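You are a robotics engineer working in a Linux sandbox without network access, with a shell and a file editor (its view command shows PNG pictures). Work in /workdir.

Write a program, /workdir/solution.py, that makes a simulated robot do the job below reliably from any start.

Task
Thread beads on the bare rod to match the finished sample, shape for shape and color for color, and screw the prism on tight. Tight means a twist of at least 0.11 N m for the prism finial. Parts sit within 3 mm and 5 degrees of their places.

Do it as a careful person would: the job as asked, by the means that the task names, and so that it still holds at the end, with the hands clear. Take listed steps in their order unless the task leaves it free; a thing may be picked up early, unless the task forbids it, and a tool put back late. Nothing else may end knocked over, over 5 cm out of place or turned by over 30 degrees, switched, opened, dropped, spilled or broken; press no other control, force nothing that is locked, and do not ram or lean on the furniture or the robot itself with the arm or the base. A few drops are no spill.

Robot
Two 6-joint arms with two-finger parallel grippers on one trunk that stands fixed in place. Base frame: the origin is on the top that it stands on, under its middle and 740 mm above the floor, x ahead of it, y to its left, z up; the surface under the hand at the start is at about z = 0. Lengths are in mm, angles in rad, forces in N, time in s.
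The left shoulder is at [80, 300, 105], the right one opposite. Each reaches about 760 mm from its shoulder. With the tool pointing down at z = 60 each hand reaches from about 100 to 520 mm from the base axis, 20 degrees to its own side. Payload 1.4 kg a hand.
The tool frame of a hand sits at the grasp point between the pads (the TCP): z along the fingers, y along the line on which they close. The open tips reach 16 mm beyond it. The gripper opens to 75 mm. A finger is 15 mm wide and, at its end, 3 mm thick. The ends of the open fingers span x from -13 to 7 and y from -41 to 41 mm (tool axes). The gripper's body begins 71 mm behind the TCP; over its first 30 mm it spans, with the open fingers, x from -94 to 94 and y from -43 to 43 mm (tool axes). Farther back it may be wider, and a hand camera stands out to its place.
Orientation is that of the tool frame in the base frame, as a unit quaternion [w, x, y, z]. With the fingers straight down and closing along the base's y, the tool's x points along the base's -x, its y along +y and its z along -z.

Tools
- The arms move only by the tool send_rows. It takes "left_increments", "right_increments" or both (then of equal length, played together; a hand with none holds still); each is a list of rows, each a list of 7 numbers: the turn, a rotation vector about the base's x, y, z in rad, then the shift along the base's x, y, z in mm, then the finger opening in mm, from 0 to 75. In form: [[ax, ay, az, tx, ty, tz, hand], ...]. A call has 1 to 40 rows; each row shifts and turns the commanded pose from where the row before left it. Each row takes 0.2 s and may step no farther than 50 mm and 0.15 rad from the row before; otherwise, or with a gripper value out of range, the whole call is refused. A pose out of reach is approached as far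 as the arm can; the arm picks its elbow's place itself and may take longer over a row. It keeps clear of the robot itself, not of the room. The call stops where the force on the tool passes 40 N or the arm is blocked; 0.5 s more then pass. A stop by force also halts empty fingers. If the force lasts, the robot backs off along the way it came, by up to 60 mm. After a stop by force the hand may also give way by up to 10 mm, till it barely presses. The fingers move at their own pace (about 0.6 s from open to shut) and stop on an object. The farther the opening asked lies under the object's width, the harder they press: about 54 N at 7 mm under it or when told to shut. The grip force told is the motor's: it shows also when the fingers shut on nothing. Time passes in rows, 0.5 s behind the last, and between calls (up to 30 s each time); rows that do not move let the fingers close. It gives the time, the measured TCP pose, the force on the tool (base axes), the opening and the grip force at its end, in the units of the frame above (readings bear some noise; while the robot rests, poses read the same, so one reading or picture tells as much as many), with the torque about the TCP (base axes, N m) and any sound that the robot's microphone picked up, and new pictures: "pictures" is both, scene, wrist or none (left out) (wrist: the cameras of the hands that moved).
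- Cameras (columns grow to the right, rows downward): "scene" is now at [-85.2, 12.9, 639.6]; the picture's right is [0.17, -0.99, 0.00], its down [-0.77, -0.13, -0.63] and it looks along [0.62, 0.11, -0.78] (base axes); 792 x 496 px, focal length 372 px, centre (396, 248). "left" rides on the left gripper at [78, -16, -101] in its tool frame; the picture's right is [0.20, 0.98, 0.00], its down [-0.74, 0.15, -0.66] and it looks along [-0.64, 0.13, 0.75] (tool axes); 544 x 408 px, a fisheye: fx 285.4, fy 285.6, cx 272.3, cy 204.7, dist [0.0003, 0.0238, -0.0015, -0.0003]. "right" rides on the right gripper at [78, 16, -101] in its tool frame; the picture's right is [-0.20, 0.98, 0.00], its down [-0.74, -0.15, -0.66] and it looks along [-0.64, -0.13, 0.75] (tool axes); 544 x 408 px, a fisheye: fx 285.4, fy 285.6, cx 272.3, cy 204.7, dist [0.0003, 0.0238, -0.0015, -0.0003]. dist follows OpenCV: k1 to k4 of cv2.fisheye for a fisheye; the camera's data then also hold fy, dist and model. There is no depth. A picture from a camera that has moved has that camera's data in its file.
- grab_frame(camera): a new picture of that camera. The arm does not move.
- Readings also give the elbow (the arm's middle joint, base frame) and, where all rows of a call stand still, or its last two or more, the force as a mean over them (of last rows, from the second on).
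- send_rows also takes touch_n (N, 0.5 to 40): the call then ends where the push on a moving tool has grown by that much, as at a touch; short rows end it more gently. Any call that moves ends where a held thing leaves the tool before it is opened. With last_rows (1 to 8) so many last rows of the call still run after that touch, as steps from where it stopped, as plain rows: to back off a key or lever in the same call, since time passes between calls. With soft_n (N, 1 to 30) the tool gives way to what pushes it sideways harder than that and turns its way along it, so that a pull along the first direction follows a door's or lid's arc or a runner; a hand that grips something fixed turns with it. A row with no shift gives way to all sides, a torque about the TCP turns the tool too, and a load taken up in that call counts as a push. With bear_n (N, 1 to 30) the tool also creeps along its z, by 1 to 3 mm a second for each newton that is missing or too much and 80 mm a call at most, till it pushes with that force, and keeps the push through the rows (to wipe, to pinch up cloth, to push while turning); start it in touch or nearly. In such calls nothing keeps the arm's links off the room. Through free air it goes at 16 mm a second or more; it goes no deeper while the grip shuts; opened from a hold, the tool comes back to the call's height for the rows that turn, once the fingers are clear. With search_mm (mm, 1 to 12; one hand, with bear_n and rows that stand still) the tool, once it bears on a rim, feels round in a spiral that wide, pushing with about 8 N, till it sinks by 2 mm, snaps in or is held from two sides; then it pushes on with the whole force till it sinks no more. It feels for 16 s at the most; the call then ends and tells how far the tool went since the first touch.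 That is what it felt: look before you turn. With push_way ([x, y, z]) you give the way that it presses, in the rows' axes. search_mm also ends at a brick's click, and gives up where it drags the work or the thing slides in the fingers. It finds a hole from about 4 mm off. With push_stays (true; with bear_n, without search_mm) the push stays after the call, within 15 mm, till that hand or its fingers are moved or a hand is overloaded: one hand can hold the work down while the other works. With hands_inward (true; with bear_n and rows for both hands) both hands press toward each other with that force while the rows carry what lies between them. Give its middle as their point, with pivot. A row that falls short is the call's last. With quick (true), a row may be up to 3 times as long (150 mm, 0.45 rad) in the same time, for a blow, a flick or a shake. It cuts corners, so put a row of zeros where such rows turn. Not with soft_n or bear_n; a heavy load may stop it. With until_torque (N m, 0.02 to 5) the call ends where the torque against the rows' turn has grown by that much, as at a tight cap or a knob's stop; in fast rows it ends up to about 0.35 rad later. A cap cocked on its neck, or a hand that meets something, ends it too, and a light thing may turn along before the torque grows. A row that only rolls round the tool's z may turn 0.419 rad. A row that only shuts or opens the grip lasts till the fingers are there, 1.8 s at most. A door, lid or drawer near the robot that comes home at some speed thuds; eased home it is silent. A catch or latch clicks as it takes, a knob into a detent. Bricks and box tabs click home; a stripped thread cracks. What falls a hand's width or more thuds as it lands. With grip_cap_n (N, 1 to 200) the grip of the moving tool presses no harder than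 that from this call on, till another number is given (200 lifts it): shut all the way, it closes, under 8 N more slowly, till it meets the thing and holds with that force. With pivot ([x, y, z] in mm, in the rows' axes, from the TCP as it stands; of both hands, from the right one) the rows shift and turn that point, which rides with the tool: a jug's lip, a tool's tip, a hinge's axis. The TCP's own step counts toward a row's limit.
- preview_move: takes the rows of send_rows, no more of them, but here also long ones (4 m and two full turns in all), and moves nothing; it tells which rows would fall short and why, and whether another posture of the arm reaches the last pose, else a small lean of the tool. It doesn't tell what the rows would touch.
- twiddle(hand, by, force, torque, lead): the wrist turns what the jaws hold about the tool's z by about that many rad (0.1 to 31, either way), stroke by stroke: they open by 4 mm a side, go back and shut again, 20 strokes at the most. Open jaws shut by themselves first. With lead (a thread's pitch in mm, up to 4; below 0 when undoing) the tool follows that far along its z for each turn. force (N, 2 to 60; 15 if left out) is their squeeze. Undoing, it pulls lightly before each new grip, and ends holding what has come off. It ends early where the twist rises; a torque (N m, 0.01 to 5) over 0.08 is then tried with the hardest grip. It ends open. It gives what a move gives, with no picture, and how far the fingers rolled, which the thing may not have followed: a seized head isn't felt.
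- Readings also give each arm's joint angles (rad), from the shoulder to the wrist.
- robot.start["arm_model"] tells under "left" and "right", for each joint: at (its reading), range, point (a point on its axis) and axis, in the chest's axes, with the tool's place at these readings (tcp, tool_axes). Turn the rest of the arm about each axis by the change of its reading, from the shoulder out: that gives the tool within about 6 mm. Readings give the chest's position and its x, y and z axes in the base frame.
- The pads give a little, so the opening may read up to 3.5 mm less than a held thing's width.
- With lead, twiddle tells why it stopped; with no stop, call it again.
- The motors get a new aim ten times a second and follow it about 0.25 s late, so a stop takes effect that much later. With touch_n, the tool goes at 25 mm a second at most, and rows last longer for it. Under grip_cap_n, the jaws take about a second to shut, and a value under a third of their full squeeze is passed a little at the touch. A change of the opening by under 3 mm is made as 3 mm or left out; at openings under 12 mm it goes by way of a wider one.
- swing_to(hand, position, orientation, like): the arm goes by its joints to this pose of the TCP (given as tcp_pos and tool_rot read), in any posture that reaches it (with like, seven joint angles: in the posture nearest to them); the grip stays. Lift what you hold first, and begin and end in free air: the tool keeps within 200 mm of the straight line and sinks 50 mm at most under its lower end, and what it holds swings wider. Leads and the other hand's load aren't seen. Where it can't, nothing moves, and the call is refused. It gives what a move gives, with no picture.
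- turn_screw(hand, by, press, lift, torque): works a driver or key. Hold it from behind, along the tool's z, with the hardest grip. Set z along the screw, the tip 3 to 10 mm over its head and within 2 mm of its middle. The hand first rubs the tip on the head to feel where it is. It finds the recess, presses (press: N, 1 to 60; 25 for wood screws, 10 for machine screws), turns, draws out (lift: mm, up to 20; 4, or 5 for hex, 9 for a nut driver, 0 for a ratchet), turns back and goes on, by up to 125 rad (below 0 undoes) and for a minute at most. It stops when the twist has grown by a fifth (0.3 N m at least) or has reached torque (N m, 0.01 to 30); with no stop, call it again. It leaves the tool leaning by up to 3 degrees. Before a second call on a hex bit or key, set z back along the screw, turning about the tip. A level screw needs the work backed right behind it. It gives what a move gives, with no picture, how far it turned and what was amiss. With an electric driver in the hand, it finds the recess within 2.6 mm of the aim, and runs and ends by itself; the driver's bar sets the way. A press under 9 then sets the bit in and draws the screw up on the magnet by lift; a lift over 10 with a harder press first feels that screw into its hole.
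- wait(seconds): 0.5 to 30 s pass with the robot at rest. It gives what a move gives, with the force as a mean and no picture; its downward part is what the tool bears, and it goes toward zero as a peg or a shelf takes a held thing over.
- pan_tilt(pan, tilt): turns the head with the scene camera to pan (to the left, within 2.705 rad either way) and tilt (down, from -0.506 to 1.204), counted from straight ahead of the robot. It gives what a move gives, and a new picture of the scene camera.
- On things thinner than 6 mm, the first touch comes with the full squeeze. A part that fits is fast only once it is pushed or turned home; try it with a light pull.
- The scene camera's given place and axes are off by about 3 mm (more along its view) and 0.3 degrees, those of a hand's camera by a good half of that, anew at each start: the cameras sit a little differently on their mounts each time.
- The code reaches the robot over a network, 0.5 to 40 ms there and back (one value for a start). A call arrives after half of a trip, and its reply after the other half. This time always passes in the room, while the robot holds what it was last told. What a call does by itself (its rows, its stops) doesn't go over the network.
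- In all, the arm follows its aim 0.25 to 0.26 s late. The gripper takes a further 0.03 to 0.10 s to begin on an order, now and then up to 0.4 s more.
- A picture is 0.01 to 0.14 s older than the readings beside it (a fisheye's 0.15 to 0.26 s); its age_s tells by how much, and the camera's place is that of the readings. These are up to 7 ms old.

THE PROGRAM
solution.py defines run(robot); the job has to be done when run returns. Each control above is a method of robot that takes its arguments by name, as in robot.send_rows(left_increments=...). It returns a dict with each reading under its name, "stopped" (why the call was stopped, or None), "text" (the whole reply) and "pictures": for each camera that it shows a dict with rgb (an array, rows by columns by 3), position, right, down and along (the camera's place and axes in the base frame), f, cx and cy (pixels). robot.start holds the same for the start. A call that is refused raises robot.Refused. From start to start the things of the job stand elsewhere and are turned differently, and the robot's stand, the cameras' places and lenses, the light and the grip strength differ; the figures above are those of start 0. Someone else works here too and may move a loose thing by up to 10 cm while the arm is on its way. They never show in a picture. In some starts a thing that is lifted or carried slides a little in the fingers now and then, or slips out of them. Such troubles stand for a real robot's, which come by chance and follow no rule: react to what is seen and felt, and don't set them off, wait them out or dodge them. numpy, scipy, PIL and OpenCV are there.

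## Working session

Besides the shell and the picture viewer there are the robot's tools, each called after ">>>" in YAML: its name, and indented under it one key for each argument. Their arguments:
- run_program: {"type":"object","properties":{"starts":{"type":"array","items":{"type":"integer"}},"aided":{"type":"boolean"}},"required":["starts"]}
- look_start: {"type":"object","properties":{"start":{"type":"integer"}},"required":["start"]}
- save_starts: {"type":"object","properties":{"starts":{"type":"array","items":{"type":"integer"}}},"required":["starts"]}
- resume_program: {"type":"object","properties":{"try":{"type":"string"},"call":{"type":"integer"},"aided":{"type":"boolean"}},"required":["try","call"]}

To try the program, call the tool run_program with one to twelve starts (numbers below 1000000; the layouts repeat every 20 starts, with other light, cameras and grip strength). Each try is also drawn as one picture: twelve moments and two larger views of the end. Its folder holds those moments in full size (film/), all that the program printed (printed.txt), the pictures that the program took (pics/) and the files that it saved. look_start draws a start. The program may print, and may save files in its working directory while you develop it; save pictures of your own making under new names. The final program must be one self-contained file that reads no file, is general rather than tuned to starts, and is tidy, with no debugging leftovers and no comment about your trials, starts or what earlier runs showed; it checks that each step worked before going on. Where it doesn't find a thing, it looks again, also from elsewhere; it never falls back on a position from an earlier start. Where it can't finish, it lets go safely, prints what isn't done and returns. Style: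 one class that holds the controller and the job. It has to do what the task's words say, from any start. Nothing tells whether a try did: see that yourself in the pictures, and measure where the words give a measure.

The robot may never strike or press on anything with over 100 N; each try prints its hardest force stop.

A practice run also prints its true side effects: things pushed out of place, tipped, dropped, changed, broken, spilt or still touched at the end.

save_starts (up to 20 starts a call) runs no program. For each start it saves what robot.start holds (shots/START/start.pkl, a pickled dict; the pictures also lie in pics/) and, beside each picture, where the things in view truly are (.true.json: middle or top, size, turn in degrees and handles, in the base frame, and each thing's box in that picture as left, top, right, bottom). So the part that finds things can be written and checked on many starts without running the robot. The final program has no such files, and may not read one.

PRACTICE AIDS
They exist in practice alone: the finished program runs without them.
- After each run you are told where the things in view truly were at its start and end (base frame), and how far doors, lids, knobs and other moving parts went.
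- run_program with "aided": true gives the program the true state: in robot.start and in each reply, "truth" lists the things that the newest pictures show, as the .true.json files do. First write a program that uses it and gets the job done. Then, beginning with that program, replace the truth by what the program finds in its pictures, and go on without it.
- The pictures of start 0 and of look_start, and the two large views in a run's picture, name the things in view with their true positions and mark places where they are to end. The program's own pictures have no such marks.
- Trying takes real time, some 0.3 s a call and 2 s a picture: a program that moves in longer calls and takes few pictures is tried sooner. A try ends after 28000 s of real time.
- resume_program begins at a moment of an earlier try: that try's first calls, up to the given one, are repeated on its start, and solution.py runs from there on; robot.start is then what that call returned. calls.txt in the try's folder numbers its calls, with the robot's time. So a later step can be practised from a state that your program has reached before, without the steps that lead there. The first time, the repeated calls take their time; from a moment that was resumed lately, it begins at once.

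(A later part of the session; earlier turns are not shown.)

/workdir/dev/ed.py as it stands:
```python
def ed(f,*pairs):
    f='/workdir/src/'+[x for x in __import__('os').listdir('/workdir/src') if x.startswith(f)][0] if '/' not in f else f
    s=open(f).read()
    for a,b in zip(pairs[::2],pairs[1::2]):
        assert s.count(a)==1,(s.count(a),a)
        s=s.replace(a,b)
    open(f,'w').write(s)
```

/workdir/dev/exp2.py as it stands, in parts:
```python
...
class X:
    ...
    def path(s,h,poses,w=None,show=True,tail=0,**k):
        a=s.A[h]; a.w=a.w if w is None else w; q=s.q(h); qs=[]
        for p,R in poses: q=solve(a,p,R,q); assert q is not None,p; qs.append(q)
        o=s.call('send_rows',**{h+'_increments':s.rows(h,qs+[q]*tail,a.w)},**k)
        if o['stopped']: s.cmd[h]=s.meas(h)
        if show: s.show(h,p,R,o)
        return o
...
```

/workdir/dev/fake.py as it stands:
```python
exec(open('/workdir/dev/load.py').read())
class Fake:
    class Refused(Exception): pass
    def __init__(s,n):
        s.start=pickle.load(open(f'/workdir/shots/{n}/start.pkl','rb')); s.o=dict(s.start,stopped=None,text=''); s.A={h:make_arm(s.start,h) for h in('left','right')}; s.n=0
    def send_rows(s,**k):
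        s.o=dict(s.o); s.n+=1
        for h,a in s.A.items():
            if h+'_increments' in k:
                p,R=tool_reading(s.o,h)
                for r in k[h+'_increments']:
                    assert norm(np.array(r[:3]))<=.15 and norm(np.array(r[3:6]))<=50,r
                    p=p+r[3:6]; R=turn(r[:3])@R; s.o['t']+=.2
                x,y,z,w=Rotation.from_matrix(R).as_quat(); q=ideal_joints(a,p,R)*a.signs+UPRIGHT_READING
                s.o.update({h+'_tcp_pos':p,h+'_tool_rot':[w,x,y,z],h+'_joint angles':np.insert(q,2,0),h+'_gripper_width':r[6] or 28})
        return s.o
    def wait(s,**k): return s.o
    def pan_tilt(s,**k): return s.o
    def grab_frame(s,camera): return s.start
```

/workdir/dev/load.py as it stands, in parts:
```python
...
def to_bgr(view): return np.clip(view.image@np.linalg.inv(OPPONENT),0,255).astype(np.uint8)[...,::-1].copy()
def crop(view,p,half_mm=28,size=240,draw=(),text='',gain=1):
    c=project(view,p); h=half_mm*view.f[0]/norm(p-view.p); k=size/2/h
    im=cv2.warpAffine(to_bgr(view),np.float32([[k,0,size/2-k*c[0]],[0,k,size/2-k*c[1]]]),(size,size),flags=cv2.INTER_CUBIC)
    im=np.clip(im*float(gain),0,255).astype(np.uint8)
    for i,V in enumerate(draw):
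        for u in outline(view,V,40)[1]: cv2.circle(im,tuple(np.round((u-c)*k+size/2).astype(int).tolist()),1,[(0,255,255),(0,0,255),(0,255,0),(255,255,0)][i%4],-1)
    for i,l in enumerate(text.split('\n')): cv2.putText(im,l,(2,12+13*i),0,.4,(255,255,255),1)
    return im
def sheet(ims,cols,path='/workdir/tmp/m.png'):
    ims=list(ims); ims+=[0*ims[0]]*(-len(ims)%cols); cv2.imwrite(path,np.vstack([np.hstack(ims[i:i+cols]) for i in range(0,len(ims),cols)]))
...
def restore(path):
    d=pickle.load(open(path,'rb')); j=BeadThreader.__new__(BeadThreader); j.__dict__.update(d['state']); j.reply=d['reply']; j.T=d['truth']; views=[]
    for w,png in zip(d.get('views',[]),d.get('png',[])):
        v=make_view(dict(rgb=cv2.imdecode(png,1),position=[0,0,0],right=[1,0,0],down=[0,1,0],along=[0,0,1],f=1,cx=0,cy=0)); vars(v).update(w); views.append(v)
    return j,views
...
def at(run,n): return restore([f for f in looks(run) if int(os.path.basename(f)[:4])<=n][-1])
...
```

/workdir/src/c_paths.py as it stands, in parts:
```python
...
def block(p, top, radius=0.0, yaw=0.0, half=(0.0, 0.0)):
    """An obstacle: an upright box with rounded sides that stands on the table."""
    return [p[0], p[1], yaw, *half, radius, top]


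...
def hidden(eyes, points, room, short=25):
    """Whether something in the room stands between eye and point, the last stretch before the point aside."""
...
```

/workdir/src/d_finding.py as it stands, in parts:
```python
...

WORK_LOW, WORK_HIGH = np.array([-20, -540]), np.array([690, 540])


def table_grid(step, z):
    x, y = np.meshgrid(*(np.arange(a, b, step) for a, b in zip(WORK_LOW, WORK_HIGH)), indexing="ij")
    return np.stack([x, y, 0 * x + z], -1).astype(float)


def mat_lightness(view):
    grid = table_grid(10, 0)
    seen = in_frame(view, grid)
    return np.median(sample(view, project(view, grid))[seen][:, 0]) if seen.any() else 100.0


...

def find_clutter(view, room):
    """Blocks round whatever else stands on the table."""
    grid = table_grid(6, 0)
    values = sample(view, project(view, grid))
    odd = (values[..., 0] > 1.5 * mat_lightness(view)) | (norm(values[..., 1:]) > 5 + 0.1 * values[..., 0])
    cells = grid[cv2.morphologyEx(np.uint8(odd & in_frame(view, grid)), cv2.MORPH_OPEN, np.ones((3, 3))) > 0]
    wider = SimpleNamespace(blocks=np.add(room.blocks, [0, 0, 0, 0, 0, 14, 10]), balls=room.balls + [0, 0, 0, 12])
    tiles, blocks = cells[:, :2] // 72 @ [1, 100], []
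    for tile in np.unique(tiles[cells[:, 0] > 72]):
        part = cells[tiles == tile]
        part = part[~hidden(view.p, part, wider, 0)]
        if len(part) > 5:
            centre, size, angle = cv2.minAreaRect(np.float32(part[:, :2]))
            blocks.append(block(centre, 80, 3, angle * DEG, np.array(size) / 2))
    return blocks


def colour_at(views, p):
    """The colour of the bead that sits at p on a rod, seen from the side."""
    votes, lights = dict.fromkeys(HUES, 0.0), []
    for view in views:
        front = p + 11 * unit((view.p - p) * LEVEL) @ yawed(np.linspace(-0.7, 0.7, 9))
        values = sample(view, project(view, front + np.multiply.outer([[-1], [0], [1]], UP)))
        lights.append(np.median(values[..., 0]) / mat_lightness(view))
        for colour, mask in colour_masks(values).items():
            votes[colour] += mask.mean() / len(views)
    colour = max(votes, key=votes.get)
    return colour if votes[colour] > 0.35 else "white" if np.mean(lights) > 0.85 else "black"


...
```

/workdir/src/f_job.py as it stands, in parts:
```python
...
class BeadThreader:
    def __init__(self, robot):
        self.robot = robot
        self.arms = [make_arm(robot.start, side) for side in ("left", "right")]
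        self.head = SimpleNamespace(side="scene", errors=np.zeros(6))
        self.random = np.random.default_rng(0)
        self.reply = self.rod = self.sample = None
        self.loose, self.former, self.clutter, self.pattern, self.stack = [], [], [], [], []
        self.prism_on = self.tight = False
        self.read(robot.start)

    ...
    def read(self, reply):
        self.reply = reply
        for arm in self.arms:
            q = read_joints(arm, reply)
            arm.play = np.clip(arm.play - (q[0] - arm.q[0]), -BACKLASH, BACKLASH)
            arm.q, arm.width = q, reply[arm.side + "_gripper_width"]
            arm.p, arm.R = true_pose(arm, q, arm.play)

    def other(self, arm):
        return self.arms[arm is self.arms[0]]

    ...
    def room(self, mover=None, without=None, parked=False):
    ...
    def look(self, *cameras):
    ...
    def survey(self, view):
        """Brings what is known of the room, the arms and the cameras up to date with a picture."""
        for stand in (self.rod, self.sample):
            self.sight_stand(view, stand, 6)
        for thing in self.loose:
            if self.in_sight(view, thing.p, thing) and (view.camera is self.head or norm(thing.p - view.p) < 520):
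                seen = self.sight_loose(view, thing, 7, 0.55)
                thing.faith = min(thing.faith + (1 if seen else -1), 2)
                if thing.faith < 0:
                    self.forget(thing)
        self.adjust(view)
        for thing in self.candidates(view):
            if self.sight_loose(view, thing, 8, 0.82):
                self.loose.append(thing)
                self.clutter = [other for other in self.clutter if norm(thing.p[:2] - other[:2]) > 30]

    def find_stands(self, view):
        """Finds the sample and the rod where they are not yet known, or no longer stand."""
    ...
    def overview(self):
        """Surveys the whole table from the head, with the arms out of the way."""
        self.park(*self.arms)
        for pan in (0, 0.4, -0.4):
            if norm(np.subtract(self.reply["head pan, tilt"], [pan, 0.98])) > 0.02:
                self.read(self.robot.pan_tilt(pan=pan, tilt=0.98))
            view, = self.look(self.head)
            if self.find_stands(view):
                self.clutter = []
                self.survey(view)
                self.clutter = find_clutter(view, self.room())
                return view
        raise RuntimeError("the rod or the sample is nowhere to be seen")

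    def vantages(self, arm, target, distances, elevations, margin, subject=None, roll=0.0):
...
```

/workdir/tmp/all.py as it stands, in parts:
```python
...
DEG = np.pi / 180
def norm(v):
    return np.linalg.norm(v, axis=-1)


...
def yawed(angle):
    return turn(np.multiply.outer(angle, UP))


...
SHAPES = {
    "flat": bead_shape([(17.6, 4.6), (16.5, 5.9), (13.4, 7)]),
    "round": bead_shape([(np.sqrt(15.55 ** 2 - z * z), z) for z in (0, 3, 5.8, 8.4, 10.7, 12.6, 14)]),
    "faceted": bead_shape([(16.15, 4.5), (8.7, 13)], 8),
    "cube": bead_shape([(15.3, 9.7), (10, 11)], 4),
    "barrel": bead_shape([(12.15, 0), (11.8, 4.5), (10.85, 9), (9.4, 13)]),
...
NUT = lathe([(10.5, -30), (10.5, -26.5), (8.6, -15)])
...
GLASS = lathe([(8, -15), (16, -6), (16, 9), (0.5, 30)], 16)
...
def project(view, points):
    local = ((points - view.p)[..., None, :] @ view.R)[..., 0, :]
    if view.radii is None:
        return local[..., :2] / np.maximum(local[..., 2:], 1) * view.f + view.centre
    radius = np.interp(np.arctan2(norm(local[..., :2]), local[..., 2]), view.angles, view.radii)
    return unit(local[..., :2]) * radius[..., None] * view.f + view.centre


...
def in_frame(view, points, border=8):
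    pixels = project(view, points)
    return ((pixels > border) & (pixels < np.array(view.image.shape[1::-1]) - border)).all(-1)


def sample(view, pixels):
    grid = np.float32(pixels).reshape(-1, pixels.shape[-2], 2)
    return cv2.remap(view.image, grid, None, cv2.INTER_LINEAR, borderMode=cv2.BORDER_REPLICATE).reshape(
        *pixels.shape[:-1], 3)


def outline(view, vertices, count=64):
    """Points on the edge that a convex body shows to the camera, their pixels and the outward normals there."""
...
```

```bash
cd /workdir; for s in 22 27 29 38; do echo == $s; grep 'DROP\|FAILED\|!!\|stopped\|reach\|calls' runs/018_start$s/out.txt | cut -c1-220; done
```

```text
== 22
[98] DROP flat moonstone bead [203.7  69.9 123.1] -> [201.  90.   7.] roll 20.0 tilt 0 yaw 56.0
  [112] TEXT ['heard: thud', 'stopped in row 17 (left hand): the held thing left the tool; the commanded pose is now the measured one']
  [112] !! send: the flat white bead left the fingers
FAILED the flat white bead left the fingers
[127] DROP flat onyx bead [339.3 323.9  84.7] -> [ 201. -186.    7.] roll 528.0 tilt 0 yaw 83.0
[145] DROP barrel amber bead [ 206.5 -101.4  178.1] -> [323. 139.  13.] roll 267.0 tilt 0 yaw -53.0
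[161] DROP cube amber bead [200.7 -25.4 113.2] -> [260. 323.  11.] roll 353.0 tilt 0 yaw -97.0
[180] DROP prism finial [345.1 232.4 223. ] -> [108.   6.  17.] roll 328.0 tilt 90 yaw -160.0
  [202] TEXT ['stopped in row 7 (left hand): the held thing left the tool; the commanded pose is now the measured one']
  [202] !! send: the barrel green bead left the fingers
FAILED the barrel green bead left the fingers
[218] DROP round jade bead [ 370.2 -141.9  159.5] -> [ 404. -118.   14.] roll 41.0 tilt 0 yaw -154.0
[238] DROP faceted lapis bead [ 334.9 -299.8  162.4] -> [253. 123.  13.] roll 431.0 tilt 0 yaw 8.0
[257] DROP cube lapis bead [ 455.1 -264.2  113.6] -> [166. 193.  11.] roll 541.0 tilt 0 yaw -87.0
[273] DROP faceted amethyst bead [251.8 221.7 234.9] -> [441.  19.  13.] roll 277.0 tilt 0 yaw 33.0
[290] DROP round amethyst bead [ 430.8 -264.   122.7] -> [145. 108.  14.] roll 469.0 tilt 0 yaw -71.0
[313] DROP round rose quartz bead [364.5 253.6 248.5] -> [ 378. -203.   14.] roll 457.0 tilt 0 yaw -142.0
calls 313 real 344 cpu 40
== 27
[96] DROP flat moonstone bead [270.  -68.  133.8] -> [204. -36.   7.] roll 73.0 tilt 0 yaw -12.0
  [107] !! take: the fingers did not close on the flat white bead
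FAILED the fingers did not close on the flat white bead
  [119] TEXT ['stopped in row 6 (left hand): the held thing left the tool; the commanded pose is now the measured one']
  [119] !! send: the flat black bead left the fingers
FAILED the flat black bead left the fingers
[135] DROP cube amber bead [ 259.1 -182.4  216. ] -> [ 156. -308.   11.] roll 163.0 tilt 0 yaw -47.0
[150] DROP barrel amber bead [340.6 324.7 151.7] -> [306. 250.  16.] roll 82.0 tilt 149 yaw -144.0
[169] DROP barrel jade bead [408.6 241.2 170.5] -> [256. 257.  12.] roll 153.0 tilt 87 yaw 69.0
[185] DROP round jade bead [254.9 166.5 101. ] -> [278. 219.  15.] roll 57.0 tilt 77 yaw 50.0
[203] DROP faceted amethyst bead [418.5 321.4 109.7] -> [221. 363.  15.] roll 202.0 tilt 51 yaw -143.0
[222] DROP round amethyst bead [ 468.3 -105.8  178.4] -> [ 336. -157.   15.] roll 142.0 tilt 168 yaw 85.0
[237] DROP prism finial [304.2 -78.8  74.3] -> [80. 83. 17.] roll 277.0 tilt 90 yaw -152.0
[265] DROP cube lapis bead [ 294.6 -266.8  120.8] -> [150. 169.  11.] roll 459.0 tilt 0 yaw -175.0
  [273] TEXT ["left hand out of reach, approached as far as the arm can: row 1 (row 1: the arm would meet the robot's body; short by 7.0 mm and 0.0 rad)"]
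  [274] TEXT ["left hand out of reach, approached as far as the arm can: row 1 (row 1: the arm would meet the robot's body; short by 7.0 mm and 0.0 rad)"]
  [275] TEXT ["left hand out of reach, approached as far as the arm can: row 1 (row 1: the arm would meet the robot's body; short by 8.0 mm and 0.0 rad)"]
  [276] !! take: the fingers did not get down round the faceted blue bead
FAILED the fingers did not get down round the faceted blue bead
calls 276 real 307 cpu 37
== 29
[94] DROP flat moonstone bead [334.9 306.3 109.3] -> [341. 328.   7.] roll 22.0 tilt 180 yaw 123.0
[111] DROP flat moonstone bead [407.6 149.2 175.8] -> [407. 151.   7.] roll 2.0 tilt 0 yaw -6.0
[129] DROP flat onyx bead [ 231.3 -217.4   83.2] -> [ 143. -292.    7.] roll 116.0 tilt 0 yaw 38.0
[148] DROP barrel amber bead [338.6 216.8 128.6] -> [351. 263.  12.] roll 48.0 tilt 93 yaw -81.0
  [152] TEXT ["right hand out of reach, approached as far as the arm can: row 6 (row 6: the arm would meet the robot's body; short by 4.0 mm and 0.0 rad)"]
[168] DROP cube amber bead [452.2 -56.9  72.8] -> [398. -89.  11.] roll 63.0 tilt 90 yaw 121.0
[183] DROP round jade bead [ 465.1 -221.3  233.8] -> [ 262. -273.   18.] roll 210.0 tilt 96 yaw 128.0
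[209] DROP barrel jade bead [ 150.8 -130.2  196.9] -> [  55. -165.   12.] roll 102.0 tilt 93 yaw -22.0
[227] DROP faceted lapis bead [ 426.5 -226.1   99.4] -> [ 415. -318.   15.] roll 93.0 tilt 51 yaw 138.0
[243] DROP cube lapis bead [ 387.9 -200.8   78.9] -> [ 396. -193.   11.] roll 11.0 tilt 90 yaw -71.0
[261] DROP round amethyst bead [449.6  -7.4 130.3] -> [ 414. -181.   15.] roll 177.0 tilt 85 yaw 179.0
[280] DROP faceted amethyst bead [268.  253.3 173.8] -> [338. 185.  13.] roll 98.0 tilt 0 yaw 57.0
[298] DROP prism finial [204.2 206.6 212.9] -> [310. 537.  16.] roll 347.0 tilt 90 yaw 22.0
calls 298 real 327 cpu 39
== 38
[101] DROP flat moonstone bead [207.8 -94.8 104.2] -> [ 171. -190.    7.] roll 102.0 tilt 0 yaw -82.0
[116] DROP flat moonstone bead [164.  -92.3 186.3] -> [ 167. -103.    7.] roll 11.0 tilt 180 yaw -25.0
  [125] TEXT ['stops so far: 1, the hardest at 42 N', 'stopped in row 1 (right hand): the force on the tool passed its limit at 42 N (the readings are from after the stop); the commanded pose is now the measured one']
  [126] !! take: the fingers did not get down round the flat black bead
FAILED the fingers did not get down round the flat black bead
[144] DROP barrel amber bead [ 280.8 -284.4   76.1] -> [ 178. -328.   12.] roll 112.0 tilt 90 yaw -49.0
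[162] DROP cube amber bead [ 368.4 -153.    96.3] -> [ 276. -164.   11.] roll 93.0 tilt 0 yaw -5.0
[178] DROP round jade bead [ 396.6 -124.2   91.4] -> [ 414. -135.   15.] roll 20.0 tilt 88 yaw 81.0
[196] DROP barrel jade bead [361.8 280.7 220.7] -> [122. 318.  12.] roll 243.0 tilt 87 yaw 156.0
[214] DROP cube lapis bead [235.  260.3 192.4] -> [108. 292.  11.] roll 131.0 tilt 90 yaw 89.0
[229] DROP faceted lapis bead [292.9 292.5 142.8] -> [271. 295.  15.] roll 22.0 tilt 129 yaw -35.0
[247] DROP round amethyst bead [380.2 244.9 119.5] -> [248. 254.  15.] roll 133.0 tilt 104 yaw -161.0
[263] DROP faceted amethyst bead [466.9 285.5 234.9] -> [298. 282.  15.] roll 169.0 tilt 51 yaw 175.0
[281] DROP round rose quartz bead [179.9 112.7  79.4] -> [187. 130.  15.] roll 19.0 tilt 95 yaw -6.0
  [297] !! take: the fingers did not close on the prism
FAILED the fingers did not close on the prism
calls 297 real 328 cpu 41
```

```bash
cd /workdir && cat > dev/lg.py <<'E'
import pickle,sys,numpy as np
np.set_printoptions(precision=1,suppress=True,linewidth=200)
run,a,b=sys.argv[1],int(sys.argv[2]),int(sys.argv[3])
L=pickle.load(open(f'/workdir/runs/{run}/log.pkl','rb'))
for i in range(a-1,b):
    n,k,o=L[i]; h='left' if 'left_increments' in k else 'right' if 'right_increments' in k else None
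    if h: r=np.array(k[h+'_increments']); print(i+1,o['t'],h[0],len(r),r[:,3:6].sum(0),r[-1,6],'->',o[h+'_tcp_pos'],'F',o[h+'_force'],'T',o[h+'_wrist_torque'],'w',o[h+'_gripper_width'],o[h+'_grasp_force'],(o['stopped'] or '')[:40])
    else: print(i+1,n,k)
E
python3 dev/lg.py 018_start38 121 126; grep '^\[12[2-6]\]\|^\[29[0-7]\]' runs/018_start38/out.txt;  python3 dev/lg.py 018_start38 291 297;  python3 dev/lg.py 018_start27 103 107; grep '^\[10[2-7]\]\|^\[27[0-7]\]\|^loose' runs/018_start27/out.txt; python3 dev/lg.py 018_start27 270 276
cat > tmp/v2.py <<'E'
exec(open('dev/load.py').read())
ims=[]
for run,n in(('018_start38',124),('018_start38',296),('018_start27',106),('018_start27',275)):
    j,(v,)=at(run,n); im=to_bgr(v)
    for t in j.loose:
        for V in ([NUT,GLASS] if t.kind=='prism' else [SHAPES[t.shape].vertices]):
            for u in outline(v,V@t.R.T+t.p,30)[1]: cv2.circle(im,tuple(u.round().astype(int).tolist()),1,(0,255,255),-1)
    ims.append(im)
sheet(ims,2)
E
python3 tmp/v2.py
```

```text
121 242.0 r 8 [  2.8   9.2 -26.2] 52.030502378861335 -> [296.9, -214.6, 56.3] F [0.1, -0.1, 1.4] T [-0.02, 0.02, 0.03] w 52.1 0.1 
122 244.1 r 8 [  2.6   8.5 -24.4] 52.030502378861335 -> [304.3, -217.8, 45.7] F [-2.8, 0.5, 19.7] T [-2.32, 1.23, -0.31] w 52.1 0.1 
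123 244.8 r 1 [-4.4  9.  -9.6] 52.030502378861335 -> [305.0, -217.8, 40.6] F [-2.1, 0.5, 27.1] T [-3.21, 1.78, -0.2] w 52.1 0.1 
124 245.6 r 1 [-4.9  9.  -9.1] 52.030502378861335 -> [302.7, -218.7, 32.9] F [-2.7, -1.1, 33.3] T [-3.79, 2.13, -0.15] w 52.1 0.1 
125 246.5 r 1 [-3.1  9.6 -3. ] 52.030502378861335 -> [303.2, -224.8, 33.9] F [0.1, -0.4, 0.1] T [0.01, -0.02, -0.03] w 52.1 0.1 stopped in row 1 (right hand): the force
126 248.7 r 8 [-9.7  0.5 45.9] 52.030502378861335 -> [292.3, -218.0, 74.4] F [0.1, -0.9, -0.9] T [-0.01, 0.04, -0.03] w 52.1 0.0 
[125]   settle [  3.9 -19.7   4.4]
[290]   settle [ 0.6 -0.2 -0.7]
[294]   settle [ 0.1 -1.2 -0.9]
291 567.7 r 4 [ 0.1  0.8 -5.9] 51.0 -> [398.6, 41.1, 27.6] F [-0.4, 1.2, -0.2] T [0.01, -0.02, 0.0] w 51.4 0.1 
292 568.5 r 1 [ 0.  -0.1  0.6] 51.0 -> [398.5, 41.1, 27.6] F [-0.2, 0.1, -1.2] T [0.01, -0.01, -0.04] w 51.4 0.1 
293 569.2 r 1 [ 0.1 -0.1  0.6] 51.0 -> [398.5, 41.1, 27.6] F [0.1, -0.7, 0.4] T [-0.04, -0.02, 0.04] w 51.4 0.1 
294 569.9 r 1 [ 0.1 -0.1  0.6] 51.0 -> [398.0, 40.4, 27.4] F [-0.4, -1.0, 0.2] T [0.03, 0.02, -0.04] w 51.4 0.1 
295 572.0 r 1 [0. 0. 0.] 0.0 -> [397.8, 40.0, 25.5] F [1.6, 0.5, 0.3] T [0.0, -0.02, -0.02] w 0.0 23.9 
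296 573.2 r 1 [0. 0. 0.] 51.0 -> [397.1, 40.2, 25.3] F [-0.7, -0.5, 0.3] T [0.03, -0.01, -0.01] w 50.8 0.0 
297 575.1 r 7 [-0.7 -8.2 59.4] 51.0 -> [396.1, 33.2, 80.7] F [0.1, -0.1, -0.7] T [0.01, -0.01, -0.01] w 50.8 0.1 
103 209.2 l 7 [  4.9  -6.6 -24.6] 52.030502378861335 -> [202.4, 25.3, 39.9] F [-0.2, -0.2, 0.6] T [0.03, 0.03, -0.01] w 52.2 0.2 
104 210.5 l 4 [ 1.1 -1.5 -5.7] 52.030502378861335 -> [203.2, 22.7, 33.6] F [-1.3, 0.2, 0.0] T [0.03, 0.03, 0.01] w 52.2 0.0 
105 212.8 l 1 [0. 0. 0.] 0.0 -> [203.1, 23.7, 32.5] F [-1.0, 0.4, 0.1] T [0.03, 0.01, -0.03] w 0.0 31.3 
106 214.0 l 1 [0. 0. 0.] 52.030502378861335 -> [203.2, 23.7, 32.4] F [-0.7, 0.5, 1.7] T [0.01, 0.01, -0.01] w 52.2 0.0 
107 216.1 l 8 [-11.4  15.3  56.6] 52.030502378861335 -> [192.8, 39.5, 86.2] F [0.3, -0.3, 0.1] T [-0.06, 0.01, -0.02] w 52.2 0.2 
loose [('white', 'flat', [202.0, -86.0], 2), ('white', 'flat', [214.0, 30.0], 2), ('black', 'flat', [289.0, -173.0], 2), ('amber', 'cube', [411.0, 298.0], 2), ('amber', 'barrel', [273.0, 186.0], 2), ('green', 'barrel', [360.0, -214.0], 2), ('green', 'round', [353.0, -72.0], 2), ('violet', 'faceted', [91.0, -2.0], 2), ('violet', 'round', [70.0, 158.0], 2), ('brass', 'prism', [79.0, 80.0], 2), ('blue', 'cube', [149.0, 166.0], 2), ('blue', 'faceted', [161.0, 383.0], 0), ('white', 'flat', [237.0, 269.0], 0)]
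[102]   settle [-0.3 -0.2 -0.6]
[103]   settle [-0.4  0.4  0.4]
[104]   settle [-0.5 -0.6 -0.4]
[270]   settle [-1.3  0.8  2.1]
[271]   settle [-0.7  0.6  1.8]
[275]   settle [-1.5  1.8  7. ]
270 549.1 l 7 [  3.7  -6.4 -26.9] 46.841308900114555 -> [138.9, 404.9, 48.1] F [-0.2, 1.2, 0.1] T [-0.03, -0.04, 0.0] w 46.6 0.1 
271 551.1 l 7 [  3.4  -6.  -25. ] 46.841308900114555 -> [142.7, 398.5, 22.6] F [0.5, -0.1, 0.8] T [-0.03, -0.02, -0.01] w 46.6 0.0 
272 552.6 l 5 [ 0.8 -1.4 -5.8] 46.841308900114555 -> [142.8, 398.3, 22.2] F [0.2, -0.1, 0.9] T [0.0, 0.05, -0.02] w 46.6 0.0 
273 553.3 l 1 [ 1.1 -1.3 -5.7] 46.841308900114555 -> [142.8, 398.3, 22.2] F [-0.9, 0.0, 0.1] T [-0.02, 0.01, -0.02] w 46.6 0.0 
274 554.1 l 1 [ 1.4 -1.6 -7.2] 46.841308900114555 -> [142.8, 398.3, 22.2] F [-0.6, -0.2, 0.3] T [0.0, 0.01, 0.0] w 46.6 0.1 
275 554.8 l 1 [ 1.4 -1.6 -7.2] 46.841308900114555 -> [142.8, 398.3, 22.2] F [0.3, 0.6, -0.6] T [-0.01, 0.02, -0.04] w 46.6 0.1 
276 556.7 l 7 [-6.4 12.2 50.5] 46.841308900114555 -> [138.7, 409.9, 71.4] F [0.3, 0.1, -0.3] T [0.03, -0.04, 0.02] w 46.6 0.1 
```

View /workdir/tmp/m.png

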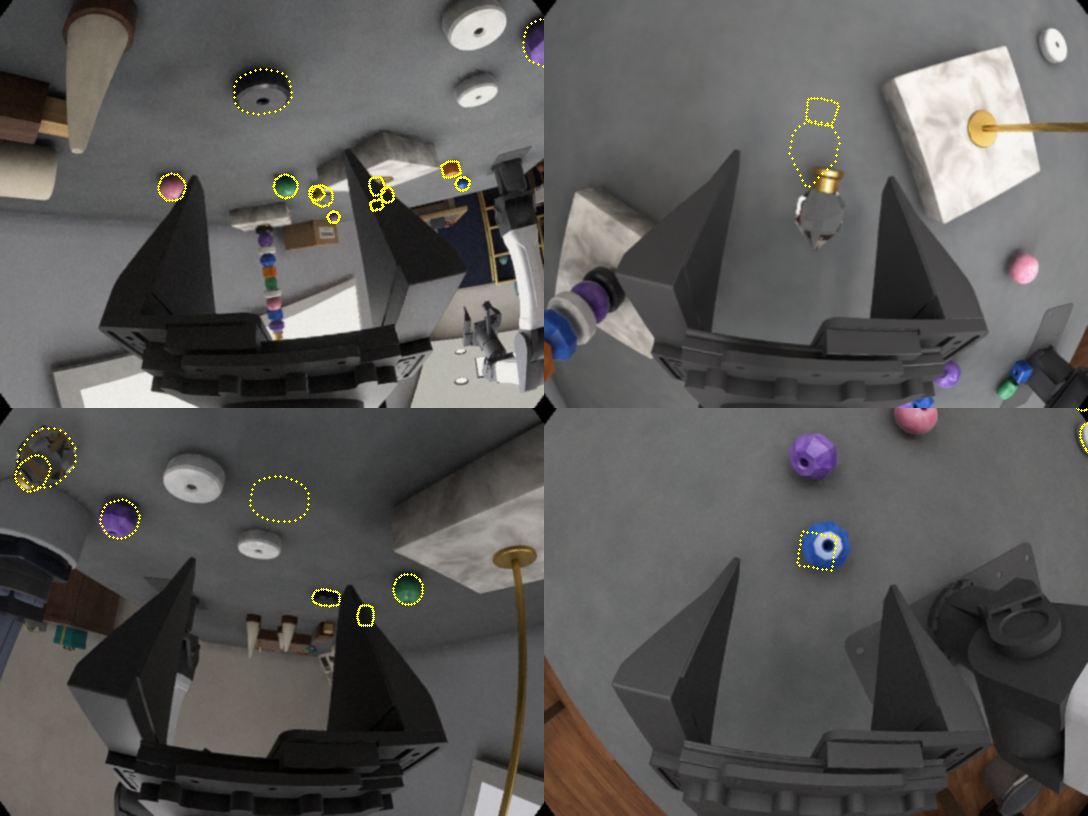

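```bash
cd /workdir && cat >> dev/load.py <<'E'
def draw_room(j,v,im=None):
    im=to_bgr(v) if im is None else im
    for b in j.clutter:
        c=np.array([[1,1,0],[1,-1,0],[-1,-1,0],[-1,1,0]])*[b[3]+b[5],b[4]+b[5],0]@yawed(b[2]).T+[b[0],b[1],0]
        cv2.polylines(im,[project(v,c).round().astype(np.int32)],True,(0,0,255))
    for t in j.loose:
        for V in ([NUT,GLASS] if t.kind=='prism' else [SHAPES[t.shape].vertices]):
            for u in outline(v,V@t.R.T+t.p,16)[1]: cv2.circle(im,tuple(u.round().astype(int).tolist()),1,(0,255,255),-1)
    return im
E
cat > tmp/v2.py <<'E'
exec(open('dev/load.py').read())
ims=[]
for run in('018_start38','018_start27','018_start22','018_start29'):
    m=sorted(glob.glob(f'runs/{run}/st/*mark.pkl'))[0]; J,_=restore(m); j,(v,)=at(run,int(os.path.basename(m)[:4])); ims.append(draw_room(J,v))
sheet(ims,2)
E
python3 tmp/v2.py
```

```text
(no output)
```

View /workdir/tmp/m.png

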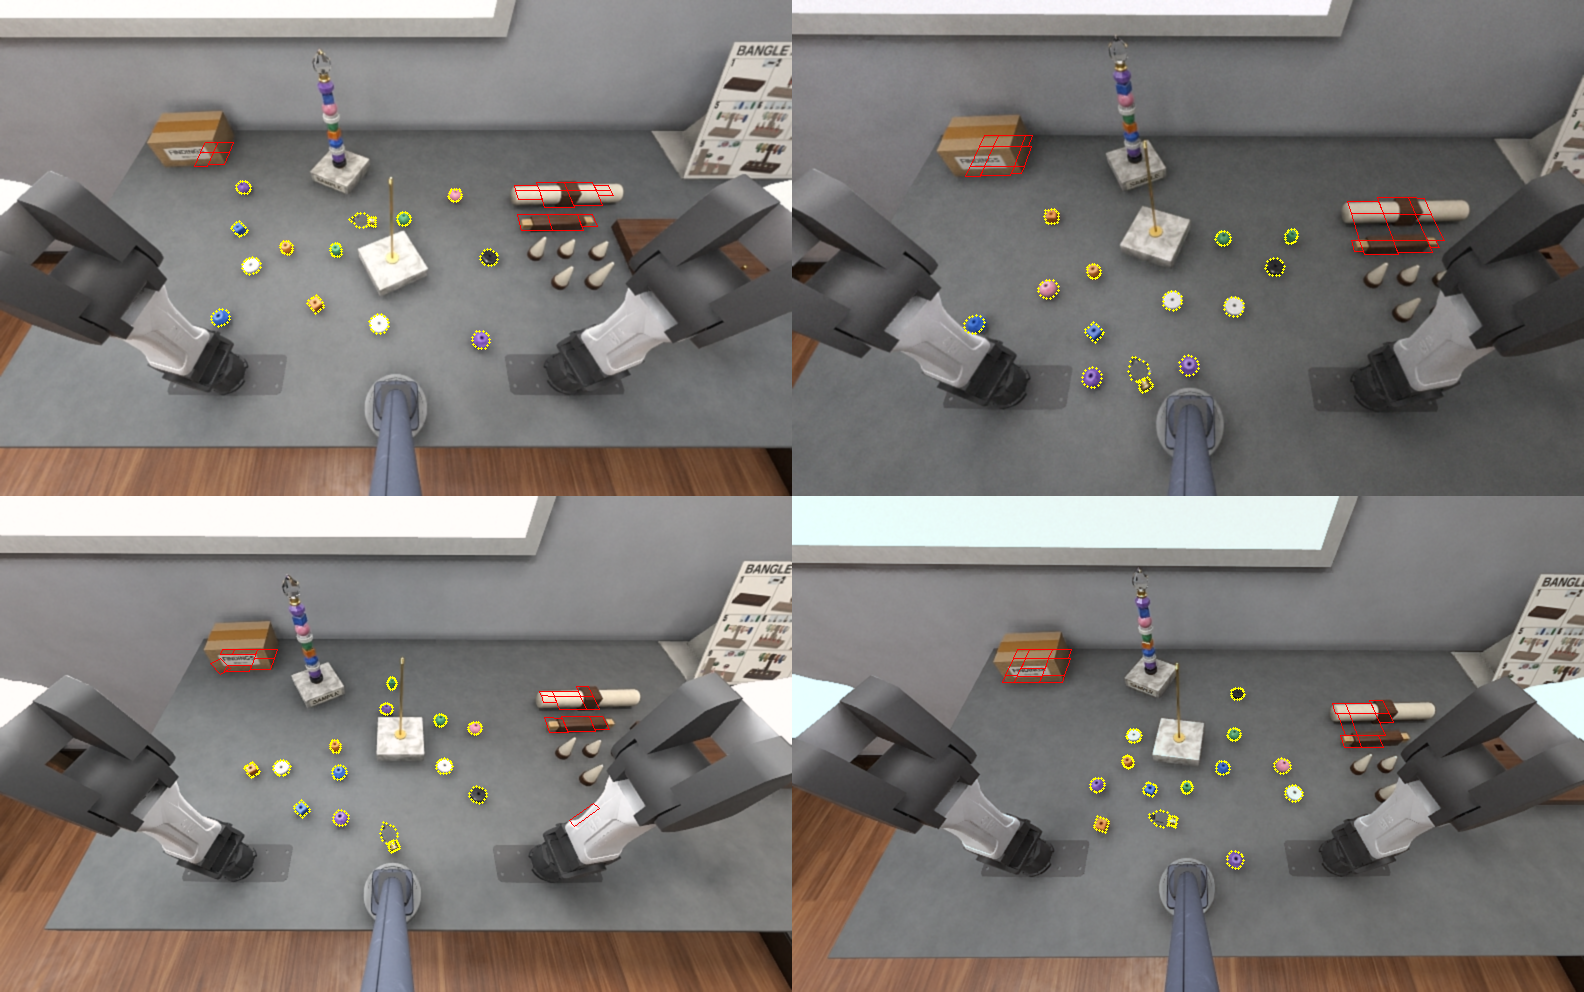

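```bash
cd /workdir && cat > dev/drops.py <<'E'
def drops():
    D=[]
    for run in('018_start27','018_start29','018_start38'):
        for l in open(f'/workdir/runs/{run}/out.txt'):
            if ' DROP ' in l: D.append(SimpleNamespace(run=run,ns=[int(l[1:l.index(']')])],t=None))
            if ' VIEW ' in l: D[-1].ns.append(int(l[1:l.index(']')])); D[-1].t=eval(l[l.index('{'):])
    return [d for d in D if d.t and not(d.run=='018_start27' and d.ns[0]>230)]
E
cat > tmp/v2.py <<'E'
exec(open('dev/load.py').read()); exec(open('dev/drops.py').read())
ims=[]
for d in drops():
    if 'flat' in d.t['name']: continue
    for n in (d.ns+d.ns[-1:]*3)[:4]:
        j,(v,)=at(d.run,n); ims.append(crop(v,np.array(d.t['centre']),32,128,text=f"{d.run[-2:]} {n} t{d.t['tilt']}"))
sheet(ims,12)
E
python3 tmp/v2.py
```

```text
(no output)
```

View /workdir/tmp/m.png

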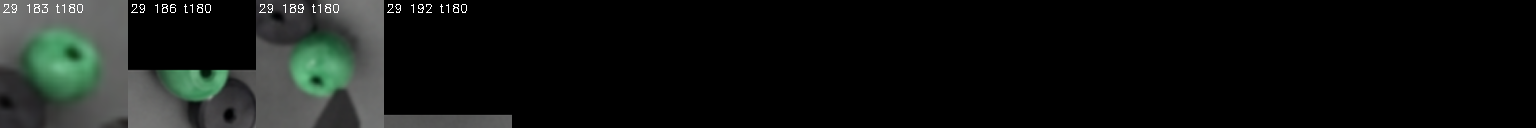

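```bash
cd /workdir && grep -c VIEW runs/018_start*/out.txt; sed -n '/DROP cube amber/,+8p' runs/018_start29/out.txt | cut -c1-200
```

```text
runs/018_start22/out.txt:3
runs/018_start27/out.txt:3
runs/018_start29/out.txt:3
runs/018_start38/out.txt:0
[168] DROP cube amber bead [452.2 -56.9  72.8] -> [398. -89.  11.] roll 63.0 tilt 90 yaw 121.0
[171] t=336 survey right eye [ 214. -178.  100.] n=2 res [1.  0.4] med 0.70 loose 7 former 6
[172]   settle [0.3 0.1 2.8]
[174]   settle [-0.2  0.4  0.5]
[175]   settle [-0.6  0.2  1. ]
[177] TAKEN width 31.5 [-1.4 -0.   7.6]
  [179] TEXT ['heard: thud']
[183] DROP round jade bead [ 465.1 -221.3  233.8] -> [ 262. -273.   18.] roll 210.0 tilt 96 yaw 128.0
[186] VIEW {'name': 'round jade bead', 'centre': [160.0, -320.0, 14.0], 'size': [33.0, 33.0, 28.0], 'yaw': 84.0, 'tilt': 180, 'foot_top_z': [0.0, 28.0]}
```

```bash
cd /workdir && python3 - <<'E'
exec(open('dev/ed.py').read())
s=open('src/d_finding.py').read()
a=s.index('def find_clutter'); b=s.index('def colour_at')
s=s[:a]+'''def mark_clutter(view, room, occupied):
    """Marks the table's cells on which something unknown shows; those behind the arms stay as they were."""
    values = sample(view, project(view, CELLS))
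    light = values[..., 0] / (1.0 + cv2.medianBlur(np.uint8(np.minimum(values[..., 0], 255)), 45))
    odd = (light < 0.6) | (light > 1.3) | (norm(values[..., 1:]) > 4 + 0.05 * values[..., 0])
    odd &= (cv2.blur(np.float32(odd), (3, 3)) > 0.4) & (CELLS[..., 0] > 72)
    known = SimpleNamespace(blocks=np.add(room.blocks, [0, 0, 0, 0, 0, 14, 10]), balls=room.balls[:0])
    arms = SimpleNamespace(blocks=[], balls=room.balls + [0, 0, 0, 20])
    odd[odd] = ~hidden(view.p, CELLS[odd], known, 0)
    changed = (odd != occupied) & in_frame(view, CELLS)
    occupied[changed] ^= ~hidden(view.p, CELLS[changed], arms, 0)


def clutter_blocks(occupied):
    cells = CELLS[occupied][:, :2]
    tiles, blocks = cells // 60 @ [1, 100], []
    for tile in np.unique(tiles):
        if (tiles == tile).sum() > 3:
            centre, size, angle = cv2.minAreaRect(np.float32(cells[tiles == tile]))
            blocks.append(block(centre, CLUTTER_TOP, 4, angle * DEG, np.array(size) / 2))
    return blocks


'''+s[b:]
s=s.replace('''def mat_lightness''','''CELLS = table_grid(5, 0)


def mat_lightness''').replace('np.array([690, 540])\n','np.array([690, 540])\nCLUTTER_TOP = 85\n')
open('src/d_finding.py','w').write(s)
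ed('f_','''                self.clutter = [other for other in self.clutter if norm(thing.p[:2] - other[:2]) > 30]
''','''                self.occupied &= norm(CELLS - thing.p) > 45
        if view.camera is self.head:
            mark_clutter(view, self.room(), self.occupied)
        self.clutter = clutter_blocks(self.occupied)
''','''                self.clutter = []
                self.survey(view)
                self.clutter = find_clutter(view, self.room())
''','''                self.survey(view)
''','''up to date with a picture."""
''','''up to date with a picture."""
        self.clutter = []
''','''        self.prism_on = self.tight = False
''','''        self.occupied = np.zeros(CELLS.shape[:2], bool)
        self.prism_on = self.tight = False
''','''            self.survey(view)
            aligned += 1
''','''            self.survey(view)
            if aligned in (3, 4):
                self.survey(*self.look(self.head))
            aligned += 1
''')
E
cat > tmp/v2.py <<'E'
exec(open('dev/fake.py').read())
ims=[]
for run in('018_start38','018_start27','018_start22','018_start29'):
    m=sorted(glob.glob(f'runs/{run}/st/*mark.pkl'))[0]; J,_=restore(m); j,(v,)=at(run,int(os.path.basename(m)[:4])); J.clutter=[]; o=np.zeros(CELLS.shape[:2],bool); t0=time.time(); mark_clutter(v,J.room(),o); print(time.time()-t0); J.clutter=clutter_blocks(o); ims.append(draw_room(J,v)[60:440,60:])
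for s in (3,4,5,6,8,10,11,12):
    f=Fake(s); j=BeadThreader(f); v,=j.look(j.head); j.find_stands(v); j.survey(v); ims.append(draw_room(j,v)[60:440,60:])
sheet(ims,3)
E
python3 tmp/v2.py
```

```text
0.6115186214447021
0.37185120582580566
0.3014695644378662
0.3343973159790039
```

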